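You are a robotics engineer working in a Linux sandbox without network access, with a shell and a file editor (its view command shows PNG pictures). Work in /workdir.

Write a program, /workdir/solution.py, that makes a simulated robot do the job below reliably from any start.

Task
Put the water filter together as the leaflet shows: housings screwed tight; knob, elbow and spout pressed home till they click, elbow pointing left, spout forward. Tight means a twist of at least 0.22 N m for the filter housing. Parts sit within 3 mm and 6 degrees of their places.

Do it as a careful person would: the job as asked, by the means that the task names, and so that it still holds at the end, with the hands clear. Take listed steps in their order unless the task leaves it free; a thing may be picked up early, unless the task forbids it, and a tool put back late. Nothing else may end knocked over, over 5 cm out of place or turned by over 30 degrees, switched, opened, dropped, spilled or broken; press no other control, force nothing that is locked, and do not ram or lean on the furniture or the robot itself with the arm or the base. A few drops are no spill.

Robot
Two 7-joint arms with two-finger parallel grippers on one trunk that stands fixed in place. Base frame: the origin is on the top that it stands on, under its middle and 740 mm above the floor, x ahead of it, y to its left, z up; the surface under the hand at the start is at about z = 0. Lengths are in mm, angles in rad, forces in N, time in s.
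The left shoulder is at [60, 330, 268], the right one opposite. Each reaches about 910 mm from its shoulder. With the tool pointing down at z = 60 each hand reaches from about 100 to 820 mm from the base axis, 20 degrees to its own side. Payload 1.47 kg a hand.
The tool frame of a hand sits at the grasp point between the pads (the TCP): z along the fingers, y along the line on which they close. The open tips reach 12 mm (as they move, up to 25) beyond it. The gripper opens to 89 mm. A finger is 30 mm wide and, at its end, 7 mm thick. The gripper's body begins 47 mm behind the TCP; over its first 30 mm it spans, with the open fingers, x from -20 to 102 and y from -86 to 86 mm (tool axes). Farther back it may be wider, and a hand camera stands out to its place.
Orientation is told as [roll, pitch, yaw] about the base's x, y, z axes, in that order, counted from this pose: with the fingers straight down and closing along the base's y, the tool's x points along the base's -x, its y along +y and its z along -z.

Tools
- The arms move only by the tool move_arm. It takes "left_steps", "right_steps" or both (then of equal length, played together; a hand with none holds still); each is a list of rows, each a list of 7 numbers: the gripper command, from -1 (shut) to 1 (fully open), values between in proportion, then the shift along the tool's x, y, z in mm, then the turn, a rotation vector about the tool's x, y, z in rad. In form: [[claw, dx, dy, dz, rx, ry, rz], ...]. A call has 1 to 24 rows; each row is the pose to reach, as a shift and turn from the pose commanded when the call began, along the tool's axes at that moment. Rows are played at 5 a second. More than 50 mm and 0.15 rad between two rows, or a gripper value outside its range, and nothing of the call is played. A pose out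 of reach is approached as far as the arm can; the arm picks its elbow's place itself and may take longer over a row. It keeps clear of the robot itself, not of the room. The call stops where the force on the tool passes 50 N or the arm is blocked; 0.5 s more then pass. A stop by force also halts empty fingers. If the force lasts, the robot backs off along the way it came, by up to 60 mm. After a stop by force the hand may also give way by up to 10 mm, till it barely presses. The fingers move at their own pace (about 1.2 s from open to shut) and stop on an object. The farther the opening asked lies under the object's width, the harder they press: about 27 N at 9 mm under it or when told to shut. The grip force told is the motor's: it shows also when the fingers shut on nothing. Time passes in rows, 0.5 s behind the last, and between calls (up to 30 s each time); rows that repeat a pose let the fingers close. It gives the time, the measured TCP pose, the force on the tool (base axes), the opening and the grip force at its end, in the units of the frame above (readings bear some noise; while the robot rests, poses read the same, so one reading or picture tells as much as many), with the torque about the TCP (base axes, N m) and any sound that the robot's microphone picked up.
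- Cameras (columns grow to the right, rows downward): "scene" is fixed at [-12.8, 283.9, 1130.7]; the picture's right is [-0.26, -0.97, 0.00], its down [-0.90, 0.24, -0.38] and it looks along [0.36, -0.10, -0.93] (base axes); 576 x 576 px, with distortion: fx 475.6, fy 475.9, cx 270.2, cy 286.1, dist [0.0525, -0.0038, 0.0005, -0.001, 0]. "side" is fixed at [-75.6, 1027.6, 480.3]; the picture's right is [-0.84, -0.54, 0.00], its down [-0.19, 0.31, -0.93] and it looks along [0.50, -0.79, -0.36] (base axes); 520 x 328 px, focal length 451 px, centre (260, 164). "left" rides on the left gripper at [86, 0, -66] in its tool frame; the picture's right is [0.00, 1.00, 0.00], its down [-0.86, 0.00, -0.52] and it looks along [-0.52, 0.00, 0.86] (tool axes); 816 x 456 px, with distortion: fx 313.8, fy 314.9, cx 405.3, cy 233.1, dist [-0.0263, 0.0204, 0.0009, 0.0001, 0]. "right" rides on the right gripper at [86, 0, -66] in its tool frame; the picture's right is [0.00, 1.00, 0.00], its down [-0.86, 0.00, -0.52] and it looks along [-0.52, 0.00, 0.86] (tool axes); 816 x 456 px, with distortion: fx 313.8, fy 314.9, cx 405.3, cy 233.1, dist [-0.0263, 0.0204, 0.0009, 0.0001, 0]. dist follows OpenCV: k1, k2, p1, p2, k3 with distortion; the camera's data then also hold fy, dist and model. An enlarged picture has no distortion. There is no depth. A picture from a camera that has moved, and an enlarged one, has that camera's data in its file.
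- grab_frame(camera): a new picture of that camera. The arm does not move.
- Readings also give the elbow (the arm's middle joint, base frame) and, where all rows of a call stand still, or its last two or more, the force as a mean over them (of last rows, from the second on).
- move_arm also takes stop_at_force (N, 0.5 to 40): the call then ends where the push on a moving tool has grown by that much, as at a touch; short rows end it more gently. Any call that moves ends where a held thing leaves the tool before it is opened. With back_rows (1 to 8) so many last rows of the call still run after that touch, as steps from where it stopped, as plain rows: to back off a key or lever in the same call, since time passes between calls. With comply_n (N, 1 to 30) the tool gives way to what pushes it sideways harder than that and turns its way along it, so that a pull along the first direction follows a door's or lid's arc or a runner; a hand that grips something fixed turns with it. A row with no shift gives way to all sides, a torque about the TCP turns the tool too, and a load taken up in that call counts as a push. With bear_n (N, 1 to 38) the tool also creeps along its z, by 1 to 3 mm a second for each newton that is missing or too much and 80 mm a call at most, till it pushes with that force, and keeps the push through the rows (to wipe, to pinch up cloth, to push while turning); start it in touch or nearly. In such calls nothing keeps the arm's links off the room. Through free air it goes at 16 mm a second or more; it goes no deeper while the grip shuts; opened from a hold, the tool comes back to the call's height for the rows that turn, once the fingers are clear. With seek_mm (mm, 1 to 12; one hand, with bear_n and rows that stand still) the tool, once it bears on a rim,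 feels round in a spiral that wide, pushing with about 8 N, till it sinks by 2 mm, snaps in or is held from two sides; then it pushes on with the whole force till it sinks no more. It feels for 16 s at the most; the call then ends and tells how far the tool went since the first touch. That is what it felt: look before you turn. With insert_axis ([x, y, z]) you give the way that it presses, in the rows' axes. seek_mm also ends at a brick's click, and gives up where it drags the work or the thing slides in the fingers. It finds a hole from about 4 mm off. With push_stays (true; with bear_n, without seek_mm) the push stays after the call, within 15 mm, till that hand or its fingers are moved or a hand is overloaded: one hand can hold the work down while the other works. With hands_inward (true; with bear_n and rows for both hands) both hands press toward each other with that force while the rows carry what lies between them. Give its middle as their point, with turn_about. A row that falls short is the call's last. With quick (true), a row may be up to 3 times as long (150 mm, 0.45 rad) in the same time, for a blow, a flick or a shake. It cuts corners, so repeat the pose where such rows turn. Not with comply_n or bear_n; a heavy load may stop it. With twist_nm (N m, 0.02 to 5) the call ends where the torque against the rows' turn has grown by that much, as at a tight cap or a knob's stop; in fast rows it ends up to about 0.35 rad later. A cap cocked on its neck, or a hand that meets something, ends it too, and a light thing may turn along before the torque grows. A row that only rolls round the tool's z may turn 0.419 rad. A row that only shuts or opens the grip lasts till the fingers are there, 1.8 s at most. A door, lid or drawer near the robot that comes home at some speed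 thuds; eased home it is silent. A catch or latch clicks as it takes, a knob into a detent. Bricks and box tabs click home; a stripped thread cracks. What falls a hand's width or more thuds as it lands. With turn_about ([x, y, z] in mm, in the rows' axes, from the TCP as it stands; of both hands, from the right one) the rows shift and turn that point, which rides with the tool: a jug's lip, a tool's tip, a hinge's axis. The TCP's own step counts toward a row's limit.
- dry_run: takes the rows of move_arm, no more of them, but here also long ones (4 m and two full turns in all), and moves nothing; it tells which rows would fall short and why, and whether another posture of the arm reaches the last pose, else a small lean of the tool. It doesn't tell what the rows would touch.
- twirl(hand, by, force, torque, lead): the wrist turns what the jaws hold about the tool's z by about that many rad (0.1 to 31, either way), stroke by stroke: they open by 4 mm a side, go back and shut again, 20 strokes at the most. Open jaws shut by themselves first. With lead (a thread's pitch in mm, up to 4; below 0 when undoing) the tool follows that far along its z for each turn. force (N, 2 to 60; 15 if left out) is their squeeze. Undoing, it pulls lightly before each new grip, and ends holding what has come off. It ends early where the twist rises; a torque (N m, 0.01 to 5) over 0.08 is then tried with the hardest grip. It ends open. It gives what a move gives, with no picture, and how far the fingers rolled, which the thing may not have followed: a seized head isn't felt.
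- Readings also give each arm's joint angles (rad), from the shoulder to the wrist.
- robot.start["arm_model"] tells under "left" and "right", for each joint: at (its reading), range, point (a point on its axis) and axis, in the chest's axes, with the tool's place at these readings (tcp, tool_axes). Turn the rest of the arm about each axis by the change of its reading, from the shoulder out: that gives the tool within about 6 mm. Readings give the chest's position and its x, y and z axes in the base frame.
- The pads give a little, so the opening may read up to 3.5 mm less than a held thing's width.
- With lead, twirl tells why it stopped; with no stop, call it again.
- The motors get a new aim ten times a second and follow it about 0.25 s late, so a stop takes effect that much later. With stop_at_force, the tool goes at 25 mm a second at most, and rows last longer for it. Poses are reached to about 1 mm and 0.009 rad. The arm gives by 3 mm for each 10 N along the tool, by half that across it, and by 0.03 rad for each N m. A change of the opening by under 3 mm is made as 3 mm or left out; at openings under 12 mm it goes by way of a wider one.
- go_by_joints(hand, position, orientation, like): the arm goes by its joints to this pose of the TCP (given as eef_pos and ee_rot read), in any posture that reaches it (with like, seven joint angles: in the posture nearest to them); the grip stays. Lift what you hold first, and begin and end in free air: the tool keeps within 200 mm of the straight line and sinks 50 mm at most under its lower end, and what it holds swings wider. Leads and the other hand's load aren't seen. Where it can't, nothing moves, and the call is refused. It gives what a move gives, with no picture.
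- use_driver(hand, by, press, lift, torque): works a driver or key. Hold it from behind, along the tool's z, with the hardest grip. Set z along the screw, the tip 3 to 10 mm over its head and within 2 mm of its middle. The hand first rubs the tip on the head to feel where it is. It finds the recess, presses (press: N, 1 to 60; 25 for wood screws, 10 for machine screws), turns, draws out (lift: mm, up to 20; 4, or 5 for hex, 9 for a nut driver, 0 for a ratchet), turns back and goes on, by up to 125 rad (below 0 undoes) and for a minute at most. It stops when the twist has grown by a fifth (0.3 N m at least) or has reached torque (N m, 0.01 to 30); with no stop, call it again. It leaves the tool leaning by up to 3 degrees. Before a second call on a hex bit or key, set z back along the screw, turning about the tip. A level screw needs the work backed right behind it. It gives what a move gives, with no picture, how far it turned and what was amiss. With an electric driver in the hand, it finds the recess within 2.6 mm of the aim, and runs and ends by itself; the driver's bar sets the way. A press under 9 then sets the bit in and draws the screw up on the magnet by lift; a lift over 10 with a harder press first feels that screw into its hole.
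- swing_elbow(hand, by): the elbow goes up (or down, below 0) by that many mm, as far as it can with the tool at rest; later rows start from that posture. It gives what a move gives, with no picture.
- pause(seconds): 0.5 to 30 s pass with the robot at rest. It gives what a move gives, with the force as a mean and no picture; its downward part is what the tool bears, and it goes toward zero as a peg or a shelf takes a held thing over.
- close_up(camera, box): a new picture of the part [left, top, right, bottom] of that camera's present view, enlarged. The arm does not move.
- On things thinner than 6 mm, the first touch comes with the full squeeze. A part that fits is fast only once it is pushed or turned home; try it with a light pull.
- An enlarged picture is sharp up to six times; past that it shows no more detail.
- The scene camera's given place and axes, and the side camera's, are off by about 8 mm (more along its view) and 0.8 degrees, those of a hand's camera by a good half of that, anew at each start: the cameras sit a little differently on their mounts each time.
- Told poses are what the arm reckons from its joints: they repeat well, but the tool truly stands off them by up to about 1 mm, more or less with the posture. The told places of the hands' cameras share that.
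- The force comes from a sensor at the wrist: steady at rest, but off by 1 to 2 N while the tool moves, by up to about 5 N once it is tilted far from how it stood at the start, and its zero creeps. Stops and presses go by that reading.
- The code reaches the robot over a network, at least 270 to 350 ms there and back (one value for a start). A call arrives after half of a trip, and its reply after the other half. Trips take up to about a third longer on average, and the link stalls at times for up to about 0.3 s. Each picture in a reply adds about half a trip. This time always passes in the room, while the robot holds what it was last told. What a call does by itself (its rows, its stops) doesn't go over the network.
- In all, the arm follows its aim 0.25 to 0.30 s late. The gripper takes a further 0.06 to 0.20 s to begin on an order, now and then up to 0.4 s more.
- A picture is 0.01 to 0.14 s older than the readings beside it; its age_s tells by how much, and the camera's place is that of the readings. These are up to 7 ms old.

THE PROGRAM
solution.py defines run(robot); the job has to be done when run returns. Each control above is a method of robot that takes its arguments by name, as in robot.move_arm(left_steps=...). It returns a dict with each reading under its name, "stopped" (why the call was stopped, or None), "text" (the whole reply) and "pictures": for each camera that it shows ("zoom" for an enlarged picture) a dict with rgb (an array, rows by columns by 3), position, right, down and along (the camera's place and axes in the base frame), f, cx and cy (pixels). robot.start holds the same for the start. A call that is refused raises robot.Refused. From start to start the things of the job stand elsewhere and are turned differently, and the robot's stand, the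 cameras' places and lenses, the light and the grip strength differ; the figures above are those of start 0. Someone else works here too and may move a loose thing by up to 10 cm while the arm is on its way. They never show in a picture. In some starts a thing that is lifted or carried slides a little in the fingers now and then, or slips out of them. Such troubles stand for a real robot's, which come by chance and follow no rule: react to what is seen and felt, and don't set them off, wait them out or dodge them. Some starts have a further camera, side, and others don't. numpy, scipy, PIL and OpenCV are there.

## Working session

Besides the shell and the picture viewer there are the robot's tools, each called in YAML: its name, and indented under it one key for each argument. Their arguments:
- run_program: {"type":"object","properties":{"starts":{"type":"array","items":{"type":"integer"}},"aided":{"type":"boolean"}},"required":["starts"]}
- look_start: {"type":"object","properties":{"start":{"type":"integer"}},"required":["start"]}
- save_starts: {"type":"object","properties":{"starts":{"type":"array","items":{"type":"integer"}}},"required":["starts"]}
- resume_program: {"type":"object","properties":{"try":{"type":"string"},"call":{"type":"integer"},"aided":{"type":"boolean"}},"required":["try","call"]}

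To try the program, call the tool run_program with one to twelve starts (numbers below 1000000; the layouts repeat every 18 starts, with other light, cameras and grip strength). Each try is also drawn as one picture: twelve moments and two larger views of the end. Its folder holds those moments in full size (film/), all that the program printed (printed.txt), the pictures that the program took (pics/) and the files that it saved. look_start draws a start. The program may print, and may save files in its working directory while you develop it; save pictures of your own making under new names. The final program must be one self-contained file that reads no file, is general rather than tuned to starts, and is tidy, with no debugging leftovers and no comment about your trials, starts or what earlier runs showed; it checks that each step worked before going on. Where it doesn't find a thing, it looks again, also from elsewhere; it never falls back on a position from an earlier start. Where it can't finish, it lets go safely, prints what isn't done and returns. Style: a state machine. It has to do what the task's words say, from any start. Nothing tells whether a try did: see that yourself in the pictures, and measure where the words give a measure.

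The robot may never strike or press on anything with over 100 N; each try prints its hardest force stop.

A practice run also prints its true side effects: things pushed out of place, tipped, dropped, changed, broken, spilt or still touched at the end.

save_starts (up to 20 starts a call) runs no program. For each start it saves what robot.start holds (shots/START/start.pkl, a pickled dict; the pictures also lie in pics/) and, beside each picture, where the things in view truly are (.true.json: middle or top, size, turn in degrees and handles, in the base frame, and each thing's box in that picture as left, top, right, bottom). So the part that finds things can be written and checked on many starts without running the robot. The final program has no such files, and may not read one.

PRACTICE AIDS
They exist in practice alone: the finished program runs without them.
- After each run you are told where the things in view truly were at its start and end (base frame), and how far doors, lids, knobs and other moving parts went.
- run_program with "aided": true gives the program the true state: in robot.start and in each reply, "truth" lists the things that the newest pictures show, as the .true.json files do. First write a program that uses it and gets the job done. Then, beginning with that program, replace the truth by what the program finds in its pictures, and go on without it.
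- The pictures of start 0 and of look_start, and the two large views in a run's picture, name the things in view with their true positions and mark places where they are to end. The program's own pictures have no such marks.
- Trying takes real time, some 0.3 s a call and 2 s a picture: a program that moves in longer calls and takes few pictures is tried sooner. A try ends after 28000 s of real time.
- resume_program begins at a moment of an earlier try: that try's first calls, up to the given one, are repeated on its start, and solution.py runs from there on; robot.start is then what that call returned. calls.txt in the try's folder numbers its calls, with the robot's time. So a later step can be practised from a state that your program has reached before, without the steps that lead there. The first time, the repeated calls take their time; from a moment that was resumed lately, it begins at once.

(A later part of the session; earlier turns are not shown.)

```bash
cd /workdir/dev; cat p6_things.py p7_room.py
```

```text
# --------------------------------------------------------------------------------------
# The things of the job. A part's frame has z up as it sits on the base, and x the way it points.
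# --------------------------------------------------------------------------------------


@dataclass(eq=False)
class Kind:
    name: str
    edges: list
    solids: list
    rests: list = field(default_factory=lambda: [frame()])      # how it can lie on a level floor
    yaws: np.ndarray = field(default_factory=lambda: all_round(36))     # the turns under which it is looked for
    marks: tuple = ()       # what is to be in view when it takes a part
    tint: tuple = ()        # a colour, and the least of it that the thing has all over
    is_round: bool = False
    hides_itself: bool = False

    def shape(self):
        return self_hidden(self.edges, self.solids) if self.hides_itself else self.edges

    def skin(self):
        return skin(self.solids, 8)

    def middle(self):
        return (self.skin.min(0) + self.skin.max(0)) / 2

    def tinted_share(self, pose, views):
        """The share of the thing's core that shows its tint in the views."""
        if not self.tint:
            return 1.0
        cores = [apply(pose @ solid.pose, spaced(-0.7 * solid.half * Z, 0.7 * solid.half * Z)) for solid in self.solids]
        colour, least = self.tint
        points = np.concatenate(cores)
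        hits = [hit for view in views
                for hit in (view.sample(colour, view.project(points)[None])[0] > least)[view.shows(points)]]
        return (sum(hits) + 1) / (len(hits) + 1)


@dataclass(eq=False)
class Thing:
    kind: Kind
    pose: np.ndarray
    is_sure: bool = True        # whether it is well known where and how it lies

    @property
    def solids(self):
        return moved(self.pose, self.kind.solids)

    @property
    def skin(self):
        return apply(self.pose, self.kind.skin)

    @property
    def middle(self):
        return apply(self.pose, self.kind.middle)


def on_side(radius, length):
    return frame((-length / 2, 0, radius)) @ turn(Y, np.pi / 2)


def on_head(length):
    return frame(length * Z) @ turn(Y, np.pi)


def cartridge(name, colour):
    if colour == "dark":
        shape = drum(colour, 18.75, 0.5, 85.5)
    else:
        shape = drum(colour, 18.9, 0.5, 10, faces=(-1,)) + drum(colour, 18.9, 76, 85.7, faces=(1,))
        shape += [("any", flanks(18.75, 12, 74))]
    shape += [("dark", circle(86 * Z, 6.3)), ("dark", circle(0 * Z, 6.3, -1))]
    return Kind(name, shape, [post(19, 0, 86)], [frame(), on_side(19, 86)], is_round=True)


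def flat_rests(radius, middle):
    return [frame(radius * Z) @ turn(X, side * np.pi / 2) @ frame(-np.array(middle)) for side in (1, -1)]


PORTS = {"sediment": (-85, 14), "carbon": (0, 14), "mineral": (85, 14)}
PORT_COLOURS = {"sediment": "yellow", "carbon": "dark", "mineral": "green"}
INLET, OUTLET, STEM = (-147, 14), (147, 14), (42.5, -47)

KNOB = Kind("knob",
            [*itertools.product(("blue", "any"), (ridges([(12.6, 0), (12.5, 15.5), (9.2, 18)]), flanks(12.55, 1, 14.5))),
             ("any", circle(0 * Z, 3.7, -1))],
            [post(12.5, 0, 18)], [frame(), on_side(12.5, 18), on_head(18)], tint=("blue", 0.8), is_round=True)
SEAL = Kind("seal", [("red", rims(29, 0.25, 2.75)), ("red", rims(23.5, 0, 3.75, side=-1))],
            [post(29, 0, 5)], [frame(4 * Z)], is_round=True)
CARTRIDGES = {name: cartridge(f"{name} cartridge", colour) for name, colour in PORT_COLOURS.items()}
HOUSING = Kind("housing",
               drum("blue", 28.2, 0.7, 17.5, faces=(-1,)) + drum("blue", 28.2, 98, 102, faces=(1,))
               + [("any", flanks(27.8, 22, 95))],
               [post(28, 0, 105)], [frame(), on_side(28, 105), on_head(105)], is_round=True)


def cap_evidence(pose, views):
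    """From 1, if a housing's cap is where this pose has it, to -1, if it is at the other end.

    At the cap the end face is blue and the wall just beside it clear; at the mouth it is the other way round.
    """
    outward, votes = round_about(10)[0], []
    for view, (end, facing) in itertools.product(views, ((105, 1), (0, -1))):
        for points, normals, sign in ((end * Z + 12 * outward, facing * Z, facing),
                                      ((end - 12 * facing) * Z + 28 * outward, outward, -facing)):
            points = apply(pose, points)
            seen = view.shows(points) & (np.sum(normals @ pose[:3, :3].T * unit(view.eye - points), 1) > 0.25)
            votes += [*sign * np.clip(view.sample("blue", view.project(points)[None])[0] - 1.1, -1, 1)[seen]]
    return sum(votes) / (len(votes) + 8)


PLUG = [("any", flanks(5, -12, -2))]
ELBOW = Kind("elbow",
             PLUG + [("any", flanks(9, 1, 10)), ("any", rims(9, 0, 27.25)), ("any", circle(30 * Z, 7)),
                     ("any", tube(spaced((11, 0, 20), (21, 0, 20), 1.5), 8))]
             + moved_shape(frame(20 * Z) @ turn(Y, np.pi / 2), drum("blue", 7, 22.5, 26, faces=(1,))),
             [post(5, -14, 0), post(9, 0, 30), rod(8.5, (0, 0, 20), (26, 0, 20))],
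             flat_rests(9, (0, 0, 15)), tint=("plain", -2), hides_itself=True)

BEND = np.linspace(np.pi, 0, 25)
SPOUT_PIPE = np.r_[spaced(38 * Z, 111 * Z, 4), np.c_[30 + 30 * np.cos(BEND), 0 * BEND, 115 + 30 * np.sin(BEND)],
                   spaced((60, 0, 111), (60, 0, 102), 4)]
SPOUT_FOOT = [("any", flanks(8.95, 1, 29)), ("any", ridges([(8.95, 0), (8.95, 30), (5.5, 36)]))]
SPOUT = Kind("spout", PLUG + SPOUT_FOOT + [("any", tube(SPOUT_PIPE, 5))],
             [post(5, -14, 0), post(9, 0, 31), post(5, 31, 116), post(5, 100, 116, x=60)]
             + [rod(5, start, end) for start, end in zip(SPOUT_PIPE[19:43:6], SPOUT_PIPE[25:44:6])],
             flat_rests(7, (20, 0, 80)), tint=("plain", -2), hides_itself=True)
SPOUT_CLOSE_UP = self_hidden(
    SPOUT_FOOT + [edge for angle in (0, 0.1, 0.2) for edge in moved_shape(
        turn(Z, angle), [SPOUT_FOOT[1], ("any", circle(36 * Z, 5.5)), ("any", circle(36 * Z, 4.95))])], SPOUT.solids)

SOCKET = [("any", rims(11, 32, 47.6)), ("any", circle(47.6 * Z, 5.15))]
PLATE = block((-165, -63, 0), (165, 63, 32), is_floor=True)
BASE = Kind(
    "base",
    [("plain", side) for side in oblong(31 * Z, 164.2, 62.2, 6, step=8, seen_from=-1)]
    + [(PORT_COLOURS[name], side) for name, (x, _) in PORTS.items()
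       for side in oblong(np.array([x, -25.3, 32]), 24.6, 5.2, 2, step=2)]
    + [edge for port in PORTS.values() for edge in moved_shape(
        frame((*port, 0)), [("any", circle(46 * Z, 21.1)), ("any", flanks(6, 48, 59))])]
    + [edge for socket in (INLET, OUTLET) for edge in moved_shape(frame((*socket, 0)), SOCKET)]
    + moved_shape(frame((*STEM, 0)), [("any", rims(8, 32, 35))]),
    [PLATE, post(8, 32, 46, *STEM), post(11, 32, 48, *INLET), post(11, 32, 48, *OUTLET)]
    + [replace(post(22.5, 32, 46, *port), is_floor=True) for port in PORTS.values()]
    + [post(6, 46, 62, *port) for port in PORTS.values()],
    yaws=all_round(120), marks=tuple(itertools.product(np.linspace(-160, 160, 9), (-60, -25, 60), [33])),
    hides_itself=True)

TRAY = Kind(
    "tray",
    [("plain", side) for side in oblong(0 * Z, 159, 119, 25, step=8, seen_from=1)
     + oblong(12 * Z, 160, 120, 25, step=8, seen_from=-1)],
    [block((-160, -120, 0), (160, 120, 4), is_floor=True)]
    + [block(np.multiply(low, (sign, sign, 1)), np.multiply(high, (sign, sign, 1))) for sign in (1, -1)
       for low, high in (((156, -120, 0), (160, 120, 12)), ((-160, 116, 0), (160, 120, 12)))],
    yaws=all_round(60) / 2)
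HOLDER = Kind("holder", drum("any", 12, -16, 0, faces=(1,)) + [("any", circle(0 * Z, 5.5))], [post(12, -16, 0)])
HOLDERS = {ELBOW: frame((0, -42, 20)) @ turn(Z, -np.pi / 2), SPOUT: frame((100, -44, 20)) @ turn(Z, -np.pi / 2)}

LEAFLET = Kind(
    "leaflet",
    [("plain", line(-200 * Y, 200 * Y, -X, step=10))]
    + [("plain", line((5, side * 210, 10), (46, side * 210, 90), side * Y, step=6)) for side in (1, -1)],
    [*moved(turn(Y, -1.1), [block((0, -212, -60), (300, 212, 3))]), block((60, -212, 0), (160, 212, 110))],
    yaws=np.linspace(-0.5, 0.5, 21))
WALL = Kind("wall", [], [block((-5, -2000, -100), (500, 2000, 1500))])
FLOOR = Kind("floor", [], [])
SPOT = Kind("spot", [], [post(4, -4, 0)], is_round=True)


# --------------------------------------------------------------------------------------
# The room: what stands where
# --------------------------------------------------------------------------------------

TABLE_TOP = block((-300, -2000, -100), (1200, 2000, 0), is_floor=True)
MAST = [post(62, 0, 170), rod(30, (-20, 0, 100), (-200, 0, 600))]
UNSEEN_ROOM = [block((600, -2000, 0), (900, 2000, 1500)), block((-200, -2000, 0), (900, 2000, 190)),
               block((480, -2000, 0), (900, 2000, 270))]       # kept clear of until the room is seen
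PARTS = [SEAL, HOUSING, CARTRIDGES["sediment"], CARTRIDGES["mineral"], KNOB, CARTRIDGES["carbon"], SPOUT, ELBOW]
LEANING = (9, 9, 9, 0.4, 0.4, 0.3)     # how far a part that leans on something may be off a level rest


def fit_middle(kind, start, spread, views, **manner):
    """Fit a thing's pose, turning it about its middle; a housing's outline is tried both ways round."""
    middle = frame(kind.middle * (kind in PARTS))
    shape, back = moved_shape(inverse(middle), kind.shape), inverse(middle)
    found = fit(shape, start @ middle, spread, views, **manner)
    if kind is HOUSING and found.merit > 0.25 and cap_evidence(found.pose @ back, views) < 0.3:
        found = max(found, fit(shape, found.pose @ turn(Y, np.pi), spread, views, **manner),
                    key=lambda either: either.merit + 0.15 * cap_evidence(either.pose @ back, views))
    return replace(found, pose=found.pose @ back)


def fit_afresh(kind, start, spread, views, grain):
    """Fit a thing that may not be there at all; a part counts less if it lacks its tint or hardly stands out."""
    found = fit_middle(kind, start, spread, views, grain=grain)
    found.support *= min(0.25 + kind.tinted_share(found.pose, views), 1)
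    if kind in PARTS and found.merit > 0.38:
        found.support -= 1.5 * max(0.18 - standing_out(kind.shape, found, views, grain), 0)
    return found


class Room:
    def __init__(self, fixtures):
        self.fixtures = [TABLE_TOP, *MAST, *fixtures]
        self.table = None
        self.assembly = BASE
        self.things = []
        self.phantoms = []      # things that a close look did not bear out

    def all(self, kind):
        return [thing for thing in self.things if thing.kind is kind]

    @property
    def base(self):
        return next(iter(self.all(self.assembly)), None)

    def solids(self, without=()):
        if self.table is None:
            return self.fixtures + UNSEEN_ROOM
        return self.fixtures + [solid for thing in self.things if thing not in without for solid in thing.solids]

    def fixed_solids(self):
        return self.solids(without=[thing for thing in self.things if thing.kind not in (WALL, LEAFLET, TRAY)])

    def covers(self, without=(), floor=4):
        """The solids that stand up from a floor."""
        return [solid for solid in self.solids(without) if solid.pose[2, 3] + solid.half[2] > floor + 4]

    def floor_height(self, point):
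        """The height of the table, tray, plate or boss under a point."""
        return max(solid.pose[2, 3] + solid.half[2] for solid in self.solids() if solid.is_floor
                   and np.all(np.abs(apply(inverse(solid.pose), point)[:2]) < solid.half[:2]))

    def on_floor(self, kind, pose):
        """A fitted pose; a part that seems to have sunk into its floor is put on top of it."""
        if kind not in PARTS:
            return pose
        points = apply(pose, kind.skin)
        lowest = points[points[:, 2] < points[:, 2].min() + 1.5]
        depth = min(self.floor_height(point) - point[2] for point in lowest[::1 + len(lowest) // 12])
        return raised(pose, depth) if 0 < depth < 10 else pose

    def is_vacant(self, kind, pose, step=None):
        """Whether a thing could be at this pose; the step's part may be on the fitting that takes it."""
        thing, solids = Thing(kind, raised(pose, 3)), self.solids()
        if step and kind is step.kind and self.base:
            solids = self.solids(without=[self.base]) + off_axis(self.base.solids, self.base.pose @ step.places[0])
        return (Solids(solids).gap(thing.middle[None]) > 0
                and all(np.linalg.norm(other.middle - thing.middle) > 20 for other in self.all(kind)))

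    def free_spots(self, part, arms, count=8):
        """Spots on a level floor, with room all round and within easy reach, the nearest to the part first."""
        others = Solids([replace(solid, is_floor=False) for solid in self.covers(without=[part])])
        low, high = self.table
        spots = [np.array([x, y, 0]) for x in np.arange(200, high[0] - 150, 30)
                 for y in np.arange(low[1] + 90, high[1] - 90, 30)
                 if all(280 < np.linalg.norm((x, y) - arm.linkage.shoulder[:2]) < 620 for arm in arms)]
        spots = [spot + self.floor_height(spot) * Z for spot in spots
                 if others.gap(spot + np.outer((8, 50, 100), Z), enough=80) > 62]
        spots.sort(key=lambda spot: np.linalg.norm(spot - part.middle))
        chosen = []
        for spot in spots:
            if all(np.linalg.norm(spot - other) > 70 for other in chosen):
                chosen.append(spot)
        return chosen[:count]

    def free_holders(self, part):
        others = [thing for thing in self.things if thing.kind in HOLDERS and thing is not part]
        return [holder for holder in self.all(HOLDER) if all(distance(other.pose, holder.pose) > 8 for other in others)]

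    def put(self, thing, pose):
        thing.pose = pose
        self.things = [*(other for other in self.things if other is not thing), thing]

    def mistrust(self, thing):
        thing.is_sure = False
        if thing.kind in PARTS:
            self.phantoms.append(Thing(thing.kind, thing.pose))

    def credit(self, kind, found):
        """A fit's merit, less what close looks at the same place have said against it."""
        middle = Thing(kind, found.pose).middle
        return found.merit - 0.06 * sum(np.linalg.norm(other.middle - middle) < 15
                                        for other in self.phantoms if other.kind is kind)

    def seeds(self, kind, plan, level, count, step, rests=None):
        """The likeliest poses for a kind of thing that lies on a floor of about this height."""
        for rest in rests or kind.rests:
            yaws = [0] if kind.is_round and abs(rest[2, 2]) > 0.9 else kind.yaws
            poses = plan.matches(kind.shape, raised(rest, level), yaws)
            poses = (raised(pose, self.floor_height(pose[:3, 3]) - level) for pose in poses)
            poses = itertools.islice((pose for pose in poses if self.is_vacant(kind, pose, step)), 8 * count)
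            yield from sorted(poses, key=lambda pose: -likeness(kind.shape, pose, plan.views, 3.0))[:count]

    def hints(self, kind, step):
        """Poses where a kind of part belongs: in its holder, or on its way into its seat."""
        poses = [tray.pose @ turn(Z, yaw) @ HOLDERS[kind]
                 for tray in self.all(TRAY) for yaw in (0, np.pi) if kind in HOLDERS]
        if kind is step.kind and self.base:
            poses += [raised(self.base.pose @ step.places[0], height) for height in (1, 7, 14)]
        return poses

    def add(self, kind, found):
        """Take a fit for true; a part found in its holder tells where the holders are."""
        is_sure = kind not in PARTS or kind is not KNOB and found.pose[2, 2] > 0.998 and found.merit > 0.5
        self.things.append(Thing(kind, self.on_floor(kind, found.pose), is_sure))
        for tray, yaw in itertools.product(self.all(TRAY), (0, np.pi)):
            rack = tray.pose @ turn(Z, yaw)
            if kind in HOLDERS and distance(rack @ HOLDERS[kind], found.pose) < 10 and not self.all(HOLDER):
                self.things += [Thing(HOLDER, rack @ place) for place in HOLDERS.values()]

    def find(self, kind, wanted, views, former, step):
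        """Add things of a kind till there are so many, as far as the views show them."""
        views = [view.behind(self.covers()) for view in views]
        low, high = self.table
        plan = Plan(views, (high[0] - 330, low[1]) if kind is LEAFLET else low - 10, high + 10)
        is_part = kind not in (LEAFLET, self.assembly, TRAY)
        spread = (8, 8, 6, 0.04, 0.04, 0.15) if is_part else (6, 6, 1, 0.003, 0.003, 0.04)
        known = [thing.pose for thing in former if thing.kind is kind] + self.hints(kind, step)
        fits = []

        def leaning():
            for found in sorted(fits, key=lambda found: -self.credit(kind, found))[:12]:
                if self.is_vacant(kind, found.pose, step):
                    yield from (raised(found.pose, height) for height in (4, 14))

        searches = [(known, spread, 0.5), (self.seeds(kind, plan, 3, wanted + 3, step), spread, 0.46),
                    (self.seeds(kind, plan, 32, 8, step), spread, 0.46), (leaning() if is_part else [], LEANING, 0.38)]
        for seeds, spread, least in searches:
            if len(self.all(kind)) < wanted:
                fits += [fit_afresh(kind, seed, spread, views, 0.9) for seed in seeds]
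            for found in sorted(fits, key=lambda found: -self.credit(kind, found)):
                if len(self.all(kind)) < wanted and self.credit(kind, found) > least:
                    if self.is_vacant(kind, found.pose, step):
                        self.add(kind, found)

    def find_closely(self, part, views, step):
        """Find out from close views how a part lies; tell whether it is there at all."""
        kind = part.kind
        self.things.remove(part)
        views = [view.behind(self.covers()) for view in views]
        plan = Plan(views, part.middle[:2] - 45, part.middle[:2] + 45)
        seeds = [part.pose, *self.seeds(kind, plan, self.floor_height(part.middle), 2, step)]
        fits = [fit_afresh(kind, seed, (6, 6, 6, 0.1, 0.1, 0.15), views, 0.4) for seed in seeds]
        if max(found.merit for found in fits) < 0.55:
            fits += [fit_afresh(kind, found.pose, LEANING, views, 0.4) for found in fits]
        found = max(fits, key=lambda found: found.merit)
        if found.merit < 0.38:
            self.mistrust(part)
            return False
        self.things.append(Thing(kind, self.on_floor(kind, found.pose)))
        return True

    def is_in_sight(self, thing, views):
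        point = thing.middle[None]
        return any(distance(view.pose, thing.pose) < 600 and view.shows(point, border=40)[0] for view in views)

    def survey(self, views, parts, step):
        """Find the table, what stands on it, and these kinds of part, each as often as it is listed.

        What is known stays as it is where the views don't show it.
        """
        if self.table is None:
            plan = Plan([view.behind(self.fixtures[1:]) for view in views], (-150, -950), (900, 950))
            self.table = plan.extent("green")
            self.things = [Thing(WALL, frame(self.table[1][0] * X))]
        base = self.base
        former = [thing for thing in self.things
                  if (thing is base or thing.kind in PARTS) and self.is_in_sight(thing, views)]
        self.things = [thing for thing in self.things if thing not in former]
        for kind, wanted in ((LEAFLET, 1), (self.assembly, 1), (TRAY, 2)):
            self.find(kind, wanted, views, former, step)
        if base and not self.base:
            self.things.append(replace(base, is_sure=False))
        for kind in PARTS:
            self.find(kind, parts.count(kind), views, former, step)
```

```bash
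cd /workdir/dev; sed -n 1,440p pa_job.py
```

```text
# --------------------------------------------------------------------------------------
# The job
# --------------------------------------------------------------------------------------


class State(enum.Enum):
    CALIBRATE, SURVEY, MAKE_ROOM, INSPECT, CHOOSE, APPROACH, GRIP, DRAG, CARRY, ALIGN, TAP, PRESS = range(12)
    TAMP, DROP, SLIDE, SCREW, SET_DOWN, RELEASE, VERIFY, RECOVER, GIVE_UP, PARK, DONE, NUDGE = range(12, 24)


@dataclass(eq=False)
class Goal:
    """Where a part is to go, in the frame of its host: the filter, a holder or the floor."""

    kind: Kind
    places: list            # any of them will do
    entry: float            # how far above its place the part first meets the host
    fasten: State
    stop: float = 0.0       # how far above its place the hand brings it


def step(kind, seat, entry, fasten, stop=0.0):
    return Goal(kind, spins(kind, seat), entry, fasten, stop)


STEPS = [
    step(KNOB, frame((*STEM, 36)), 10, State.PRESS),
    *(step(SEAL, frame((*port, 32)), 30, State.DROP, stop=14) for port in PORTS.values()),
    *(step(CARTRIDGES[name], frame((*port, 46)), 16, State.SLIDE) for name, port in PORTS.items()),
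    *(step(HOUSING, frame((*port, 36.5)), 95.5, State.SCREW) for port in PORTS.values()),
    step(ELBOW, frame((*INLET, 48)) @ turn(Z, np.pi), 14, State.PRESS),
    step(SPOUT, frame((*OUTLET, 48)) @ turn(Z, -np.pi / 2), 14, State.PRESS),
]

# Where the left hand's camera looks over the table from: x, y, z, yaw, slant; the right one's are mirrored.
STATIONS = [(300, 680, 430, 1.5, 0.3), (300, 600, 430, 1.5, 0.3), (380, 500, 430, 1.5, 0.6),
            (380, 100, 430, 1.0, 0.3), (440, 300, 430, 0.0, 0.6), (380, 200, 430, -1.0, 0.3)]
FURTHER_STATIONS = [(240, 520, 380, 0.5, 0.3), (420, 600, 380, 0.0, 0.5), (420, 400, 400, -0.3, 0.0),
                    (280, 150, 380, -0.5, 0.3), (400, 40, 400, -0.4, 0.5)]

# The ways by which the bare base may be slid to make room for the hand; the short ones first.
SHIFTS = [0 * X] + [way * turn(Z, np.pi + angle)[:3, 0]
                    for way in (20, 30, 38) for angle in (0, 0.8, -0.8, 1.6, -1.6, 2.4, -2.4, 3.1)]


def with_part(assembly, done):
    """The filter once a step is done."""
    seat = done.places[0]
    return replace(assembly, edges=assembly.edges + moved_shape(seat, done.kind.edges if done.kind is not SEAL else []),
                   solids=assembly.solids + moved(seat, done.kind.solids))


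def station_pose(arm, x, y, z, yaw, slant):
    return looking_from((x, y * arm.side, z), yaw * arm.side, slant)


def looking_from(eye, yaw, slant):
    """The tool's pose that has the camera at the eye and the fingers slanting toward the heading yaw."""
    return frame(eye) @ turn(Z, yaw + np.pi) @ turn(Y, slant) @ DOWN @ frame(-CAMERA_MOUNT[:3, 3])


class Job:
    MOST_SETBACKS = 12      # in one step
    TIGHT = 0.45            # N m
    LEAD = 0.48             # mm that a housing sinks for a rad

    def __init__(self, robot):
        readings = dict(robot.start)
        self.robot = robot
        self.sounds = []            # of the push fits, in this step
        places = [picture["position"] for name, picture in readings["pictures"].items() if name in ("scene", "side")]
        cameras = [post(60, z - 60, z + 60, x, y) for x, y, z in places]
        self.arms = [Arm(robot, name, readings, self.sounds, cameras) for name in ("left", "right")]
        self.room = Room([post(70, 0, 330, *arm.linkage.shoulder[:2]) for arm in self.arms] + cameras)
        self.steps = list(STEPS)    # those still to do
        self.setbacks = 0           # in this step
        self.failures = collections.Counter()       # of each arm and grip, in this step
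        self.is_tight = False       # whether this step's housing was felt to be
        self.misfits = 0            # how often the part has failed to go in since it was picked up
        self.trouble = None         # where something last went wrong
        self.shift = None           # by which the base is slid, once that is decided
        self.arm = self.arms[0]     # the arm at work
        self.part = self.grip = None
        self.held = None            # the held part's pose in the tool's frame
        self.host = self.goal = None
        self.place = None           # the one of the goal's places that was chosen

    def run(self, state=State.CALIBRATE):
        while state is not State.DONE:
            try:
                state = getattr(self, "on_" + state.name.lower())()
            except (Setback, self.robot.Refused) as setback:
                print(f"{state.name.lower()}: {setback}")
                state = {State.GIVE_UP: State.PARK, State.PARK: State.DONE}.get(state, State.RECOVER)
                self.setbacks += 1
                self.failures[self.arm, self.grip] += 1

    # ---- What is known ----

    @property
    def step(self):
        return self.steps[0]

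    @property
    def seat(self):
        return self.room.base.pose @ self.step.places[0]

    def is_base_known(self):
        return self.room.base is not None and self.room.base.is_sure

    def offsets(self, pose):
        """How far a part stands beside its seat, how far above it, and by what angle it leans or points astray."""
        offset = inverse(self.seat) @ pose
        angle = np.arccos(min(offset[2, 2], 1)) if self.step.kind.is_round else abs(rotvec(offset)[2])
        return np.hypot(*offset[:2, 3]), offset[2, 3], angle

    def is_placed(self, pose):
        beside, above, angle = self.offsets(pose)
        return beside < 2.8 and abs(above) < (4 if self.step.fasten is State.PRESS else 2.8) and angle < 0.09

    def is_fastened(self):
        if self.step.fasten is State.PRESS:
            return self.sounds[-1:] in (["snap"], ["click"])
        return self.is_tight or self.step.fasten is not State.SCREW

    def has_entered(self, pose):
        """Whether the fitting already guides a part at this pose."""
        beside, above, _ = self.offsets(pose)
        play, upright = (9, 0.97) if self.step.kind is HOUSING else (4, 0.99)
        return self.step.kind is not SEAL and beside < play and -5 < above < self.step.entry - 4 and pose[2, 2] > upright

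    def is_lined_up(self, pose):
        """Whether a part at this pose only needs pressing home."""
        leeway = min(0.03 + 0.008 * self.setbacks, 0.07)
        return self.has_entered(pose) and (self.step.kind.is_round or self.offsets(pose)[2] < leeway)

    def may_swing(self):
        """Whether the held part would swing between the fingers if it were slid about on a rim."""
        return self.part.kind is SPOUT or self.grip.point[0] != 0

    def over_place(self, height, beside=(0, 0)):
        """The tool's pose that has the held part this high over its place."""
        return raised(self.host.pose @ self.place @ frame((*beside, 0)), height) @ inverse(self.held)

    def height_left(self):
        return self.arm.aim[2, 3] - self.over_place(0)[2, 3]

    def tip_offset(self, tool):
        """How far the held part's tip is beside its hole with the tool at this pose."""
        return apply(inverse(self.host.pose @ self.place) @ tool @ self.held, -self.goal.entry * Z)[:2]

    def holds(self, arm):
        return arm is self.arm and self.held is not None

    def has_lost_part(self):
        return self.held is not None and abs(self.arm.opening - self.grip.width) > 4

    def obstacles(self, arm, solids):
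        """What an arm has to keep clear of: these solids and the other arm, out of the way."""
        return Solids(solids + [solid for other in self.arms if other is not arm for solid in other.solids(other.parked)])

    def riding_points(self, arm):
        points = hand_skin(round(arm.opening))
        return np.r_[points, apply(self.held, self.part.kind.skin)] if self.holds(arm) else points

    # ---- Planning ----

    def penalty(self, arm, grip):
        return 4 * self.failures[arm, grip] ** 2

    def rate_pick(self, arm, grip, part, others):
        """The merit of taking a part from among the other solids, and the part's pose that goes with it."""
        places, sights = spins(part.kind, part.pose), part.skin[::5]
        merit, index = best_place(arm, part.kind, grip, places, self.obstacles(arm, others), lambda _: sights, 110)
        return merit - self.penalty(arm, grip), places[index or 0]

    def rate_put(self, arm, grip, host, goal, others):
        """The merit of bringing a part to a goal among the other solids, and the place that goes with it."""
        places = [raised(host.pose @ place, goal.stop) for place in goal.places]
        obstacles = self.obstacles(arm, others + off_axis(host.solids, places[0]))
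        marks = apply(host.pose, np.reshape(host.kind.marks, (-1, 3)))
        stroke = STROKE if goal.fasten is State.SCREW and grip.is_straight else 0.0
        merit, index = best_place(arm, goal.kind, grip, places, obstacles,
                                  lambda place: marks if len(marks) else place[None, :3, 3],
                                  goal.entry + 55 - goal.stop, stroke)
        return merit, goal.places[index or 0]

    def ways_to_fit(self, base, goal, others):
        """The arms and grips that have room to do a step on the filter."""
        choice = [grip for grip in GRIPS[goal.kind] if grip.is_straight or goal.fasten is not State.SCREW]
        return ((arm, grip) for grip in choice for arm in self.arms
                if grip.cost < 10 and self.rate_put(arm, grip, base, goal, others)[0] > -np.inf)

    def ways_to_finish(self, part):
        """The options for a part that stands in its fitting; a push fit that is lined up is best tamped."""
        kind = part.kind
        choice = [grip for grip in GRIPS[kind] if grip.is_straight or kind is not HOUSING]
        if self.is_lined_up(part.pose):
            choice += TAMPS.get(kind, [])
        for arm, grip in itertools.product(self.arms, choice):
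            merit, place = self.best_destination(arm, grip, part, [(self.room.base, self.step)])[:2]
            upright = self.room.base.pose @ place if kind.is_round else levelled(part.pose)
            lean = turn(np.cross(upright[:3, 2], part.pose[:3, 2]), kind is HOUSING)
            yield (merit - self.penalty(arm, grip) + 12 * (grip.width == 0),
                   arm, grip, part, frame(part.pose[:3, 3], (lean @ upright)[:3, :3]))

    def ways_to_nudge(self, part):
        """The arms, grips, tool poses and shifts for sliding a low part into the open; the best first."""
        points, others = part.skin, self.room.solids(without=[part])
        if np.ptp(points[:, 2]) > 65 or self.has_entered(part.pose) or part.kind in HOLDERS and part.pose[2, 2] > 0.9:
            return
        top = min(points[points[:, 2] > points[:, 2].max() - 1.5], key=lambda point: np.linalg.norm(point - part.middle))
        others = [replace(solid, half=solid.half + 4 * (solid.half.min() > 15 and not solid.is_floor)) for solid in others]
        options = [(*self.rate_pick(arm, grip, Thing(SPOT, frame(top)), others), arm, grip)
                   for arm in self.arms for grip in NUDGES]
        options = sorted((option for option in options if option[0] > -np.inf), key=lambda option: -option[0])
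        walls = Solids([replace(solid, is_floor=False)
                        for solid in self.room.covers([part], self.room.floor_height(part.middle))])
        least = min(walls.gap(points), 0) - 2.5
        shifts = [way * turn(Z, yaw)[:3, 0] for way in (25, 45, 70) for yaw in all_round(16)]
        for shift in sorted(shifts, key=lambda shift: 0.2 * np.linalg.norm(shift) - walls.gap(points + shift)):
            if all(walls.gap(points + step) > least for step in spaced(0 * X, shift, 8)):
                for _, pose, arm, grip in options:
                    if best_place(arm, SPOT, grip, [frame(shift) @ pose], self.obstacles(arm, others),
                                  lambda _: top[None], 110)[0] > -np.inf:
                        yield arm, grip, pose @ grip.tool, shift

    def has_room(self, pose):
        """Whether every step could be done with the base at this pose; a part in a holder has to come straight."""
        base, others = Thing(BASE, pose), self.room.fixed_solids()
        for goal in self.steps:
            parts = self.room.all(goal.kind) if goal.kind in HOLDERS else []
            if not any(all(self.rate_pick(arm, grip, part, others)[0] > -np.inf for part in parts)
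                       for arm, grip in self.ways_to_fit(base, goal, others)):
                return False
            base.kind = with_part(base.kind, goal)
        return True

    def destinations(self, part, arm):
        """Lists of hosts and goals for a part: its seat, then places from which it can be taken better."""
        kind, base = part.kind, self.room.base
        yield [(base, self.step)]
        others = self.room.solids(without=[part])
        ways = list(self.ways_to_fit(base, self.step, self.room.solids(without=[part, base])))

        def is_handy(pose):
            return any(self.rate_pick(*way, Thing(kind, pose), others)[0] > -np.inf for way in ways)

        if kind in HOLDERS:
            yield [(holder, Goal(kind, places, 14, State.SLIDE)) for holder in self.room.free_holders(part)
                   if (places := [turn(Z, yaw) for yaw in all_round(8) if is_handy(holder.pose @ turn(Z, yaw))])]
        fitters = [fitter for fitter, _ in ways] or [arm]
        spots = self.room.free_spots(part, {arm, arm if arm in fitters else fitters[0]})
        for rest in kind.rests:
            if rest[2, 2] > -0.5:
                places = [frame(spot) @ turn(Z, yaw) @ place for spot in spots for yaw in all_round(12)
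                          for place in spins(kind, rest, 1 if rest[2, 2] > 0.5 else 2)]
                yield [(Thing(FLOOR, frame()), Goal(kind, places, 0, State.SET_DOWN))] if places else []

    def best_destination(self, arm, grip, part, choice):
        rated = [(*self.rate_put(arm, grip, host, goal, self.room.solids(without=[part, host])), host, goal)
                 for host, goal in choice]
        return max(rated, key=lambda entry: entry[0], default=[-np.inf])

    def take_up(self, options):
        """Settle on the best option that an arm can get to: (merit, arm, grip, part, the part's pose).

        Tell whether there is any.
        """
        for merit, arm, grip, part, pose in sorted(options, key=lambda option: -option[0])[:8]:
            angles, leeway = arm.linkage.solve(grip.lookout(part.kind, pose))
            routes = arm.routes(arm.parked, angles[0], self.obstacles(arm, self.room.solids()), hand_skin(89))
            if merit > -np.inf and leeway[0] > 0 and any(routes):
                self.change_to(arm)
                self.grip, self.part, part.pose = grip, part, pose
                return True
        return False

    # ---- Moving ----

    def change_to(self, arm):
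        if arm is not self.arm:
            self.park(self.arm)
            self.arm = arm

    def travel(self, arm, goal):
        others = [solid for other in self.arms if other is not arm for solid in other.solids()]
        arm.travel(goal, Solids(self.room.solids() + others), self.riding_points(arm))
        self.check_hold()

    def park(self, arm):
        if distance(arm.pose, arm.parking) > 10:
            self.travel(arm, arm.parking)

    def go(self, goal, **manner):
        """Move the tool to the goal, making up for what it misses as long as nothing pushes it."""
        arm = self.arm
        for _ in range(3):
            if stopped := arm.go(goal, **manner):
                raise Setback(stopped)
            self.check_hold()
            if distance(arm.pose, goal) < (3 if self.held is None else 8):
                return
            if np.linalg.norm(arm.read("wrist_force")) > 10:
                break
            arm.aim = arm.pose
        if distance(arm.pose, goal) > 8:
            raise Setback(f"the {arm.name} arm falls short")

    def lower(self, goal, force, step):
        """Go toward the goal till the tool meets something; tell whether it did."""
        touched = self.arm.go(goal, step, stop_at_force=force)
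        self.check_hold()
        return bool(touched)

    def point_home(self):
        """Turn the held part about its plug till it points the way of its place."""
        part = self.arm.pose @ self.held
        pivot, angle = frame(part[:3, 3]), rotvec(self.host.pose @ self.place @ inverse(part))[2]
        if abs(angle) > 0.025:
            self.go(pivot @ turn(Z, angle) @ inverse(pivot) @ self.arm.aim, step=2)

    def check_hold(self):
        if self.has_lost_part():
            raise Setback(f"the {self.part.kind.name} is not in the fingers")

    def carry(self, destinations):
        """Bring the part high over the first destination that has room for it."""
        for choice in destinations:
            merit, *chosen = self.best_destination(self.arm, self.grip, self.part, choice)
            if merit > -np.inf:
                self.place, self.host, self.goal = chosen
                return self.travel(self.arm, self.over_place(self.goal.entry + 55))
        raise Setback(f"there is no room for the {self.part.kind.name}")

    def sink(self, height, force):
        """Lower the part to this height above its place, or till it meets this force; tell whether it is there."""
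        for margin, step in ((12, 4), (0, 1.5)):
            way = self.height_left() - height - margin
            if way > 1 and self.lower(raised(self.arm.aim, -way), force, step):
                break
        return self.height_left() < height + 2.5

    def insert(self, height):
        """Lower the part to this height above its place, feeling for the hole if it catches on the rim."""
        free = self.arm.read("wrist_force")
        if not self.may_swing() and not self.sink(height, 5):
            self.measure_hold()
            if self.height_left() > height + 2.5:
                self.arm.play(np.zeros((2, 6)), bear_n=9, seek_mm=4, insert_axis=(-self.arm.pose[2, :3]).tolist())
                self.arm.ease(free)
        if not self.sink(height, 7):
            raise Setback(f"the {self.part.kind.name} does not go in")

    def set_on_thread(self):
        """Lower the housing onto its thread; if it catches on the boss's rim, try a little aside."""
        arm, self.host.pose = self.arm, levelled(self.host.pose)
        if (arm.pose @ self.held)[2, 2] < 0.999 and self.height_left() < 20:
            self.go(raised(arm.aim, 5))
            self.go(self.over_place(14), step=2)
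        self.insert(12)
        above = raised(arm.aim, 12 - self.height_left())
        for aside in [*(1.7 * turn(Z, angle)[:3, 0] for angle in all_round(6)[[0, 2, 4, 1, 3, 5]]), 0 * X]:
            self.sink(4, 3)
            if self.height_left() < 8.1:
                return
            self.go(raised(arm.aim, 2.5))
            self.go(frame(aside) @ above)
        self.sink(4, 4)

    def push_home(self, force, way):
        """Push down over this way with this force at the most, and ease off; tell whether the part has clicked."""
        free = self.arm.read("wrist_force")
        self.lower(raised(self.arm.aim, -way - 0.6 * force), force, 1.2)
        self.arm.ease(free)
        return self.is_fastened()

    def tighten(self, zero):
        """Turn on in small steps; tell whether the twist has reached the measure."""
        self.arm.call("pause", self.arm.aim, seconds=0.5)
        for _ in range(14):
            if self.arm.read("torque")[2] - zero > self.TIGHT:
                return True
            self.arm.play([(0, 0, 0, 0, 0, 0.025)] * 3)
        return False

    def let_go(self):
        """Open the fingers and draw them back off the part."""
        if self.held is not None and not self.has_lost_part():
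            self.room.put(self.part, self.arm.pose @ self.held)
        self.held = None
        if self.arm.opening < self.grip.width + SPARE - 2:
            self.arm.set_opening(self.grip.width + SPARE)
        self.go(backed(self.arm.aim, self.grip.way_out(self.part.kind)), step=12)

    # ---- Looking ----

    def look(self, arm, around=None):
        view = arm.look(around)
        return view.behind(moved(arm.pose @ self.held, self.part.kind.solids)) if self.holds(arm) else view

    def look_round(self, point, height, around=None):
        """Views of a point from up to three sides, by the arm that has the most room there."""
        covers = Solids([solid for solid in self.room.solids() if Solids([solid]).gap(point[None]) > 20])

        def poses_for(arm):
            obstacles, sides, poses = self.obstacles(arm, self.room.solids()), [], []
            for rise, lean, yaw in itertools.product((0, 60, 120), (-0.5, -0.2, 0.3), all_round(12)):
                side = -np.tan(lean) * turn(Z, yaw)[:3, 0]
                eye = point + (height + rise) * (Z + side)
                if all(unit(side) @ other < 0.1 for other in sides) and not covers.hides(eye, point[None])[0]:
                    pose = looking_from(eye, yaw, lean + 0.75 * CAMERA_SLANT)
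                    angles, leeway = arm.linkage.solve(pose)
                    if leeway[0] > 0.1 and arm.gaps(angles, obstacles, self.riding_points(arm))[0] > 25:
                        sides.append(unit(side))
                        poses.append(pose)
            return poses[:3]

        choice = [self.arm] if self.held is not None else sorted(self.arms, key=lambda arm: -arm.side * point[1])
        arm, poses = max(((arm, poses_for(arm)) for arm in choice), key=lambda entry: min(len(entry[1]), 2))
        self.change_to(arm)
        return self.look_from(arm, poses, around)

    def look_from(self, arm, poses, around=None):
        """Views from those of the poses that the arm can get to."""
        views = []
        for pose in poses:
            with contextlib.suppress(NoWay):
                self.travel(arm, pose)
                if not self.holds(arm) and arm.opening < 50:
                    arm.set_opening(FULL_OPENING)
                views.append(self.look(arm, around))
        return views

    def find_again(self, thing, view, spread, least=0.33):
        """Refine a thing's pose from a close view; what is hardly in view and cannot roll off stays as it was known."""
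        found = fit_middle(thing.kind, thing.pose, spread, [view.behind(self.room.covers(without=[thing]))])
        if thing is self.room.base and found.expected < 100 and found.count < 40:
```

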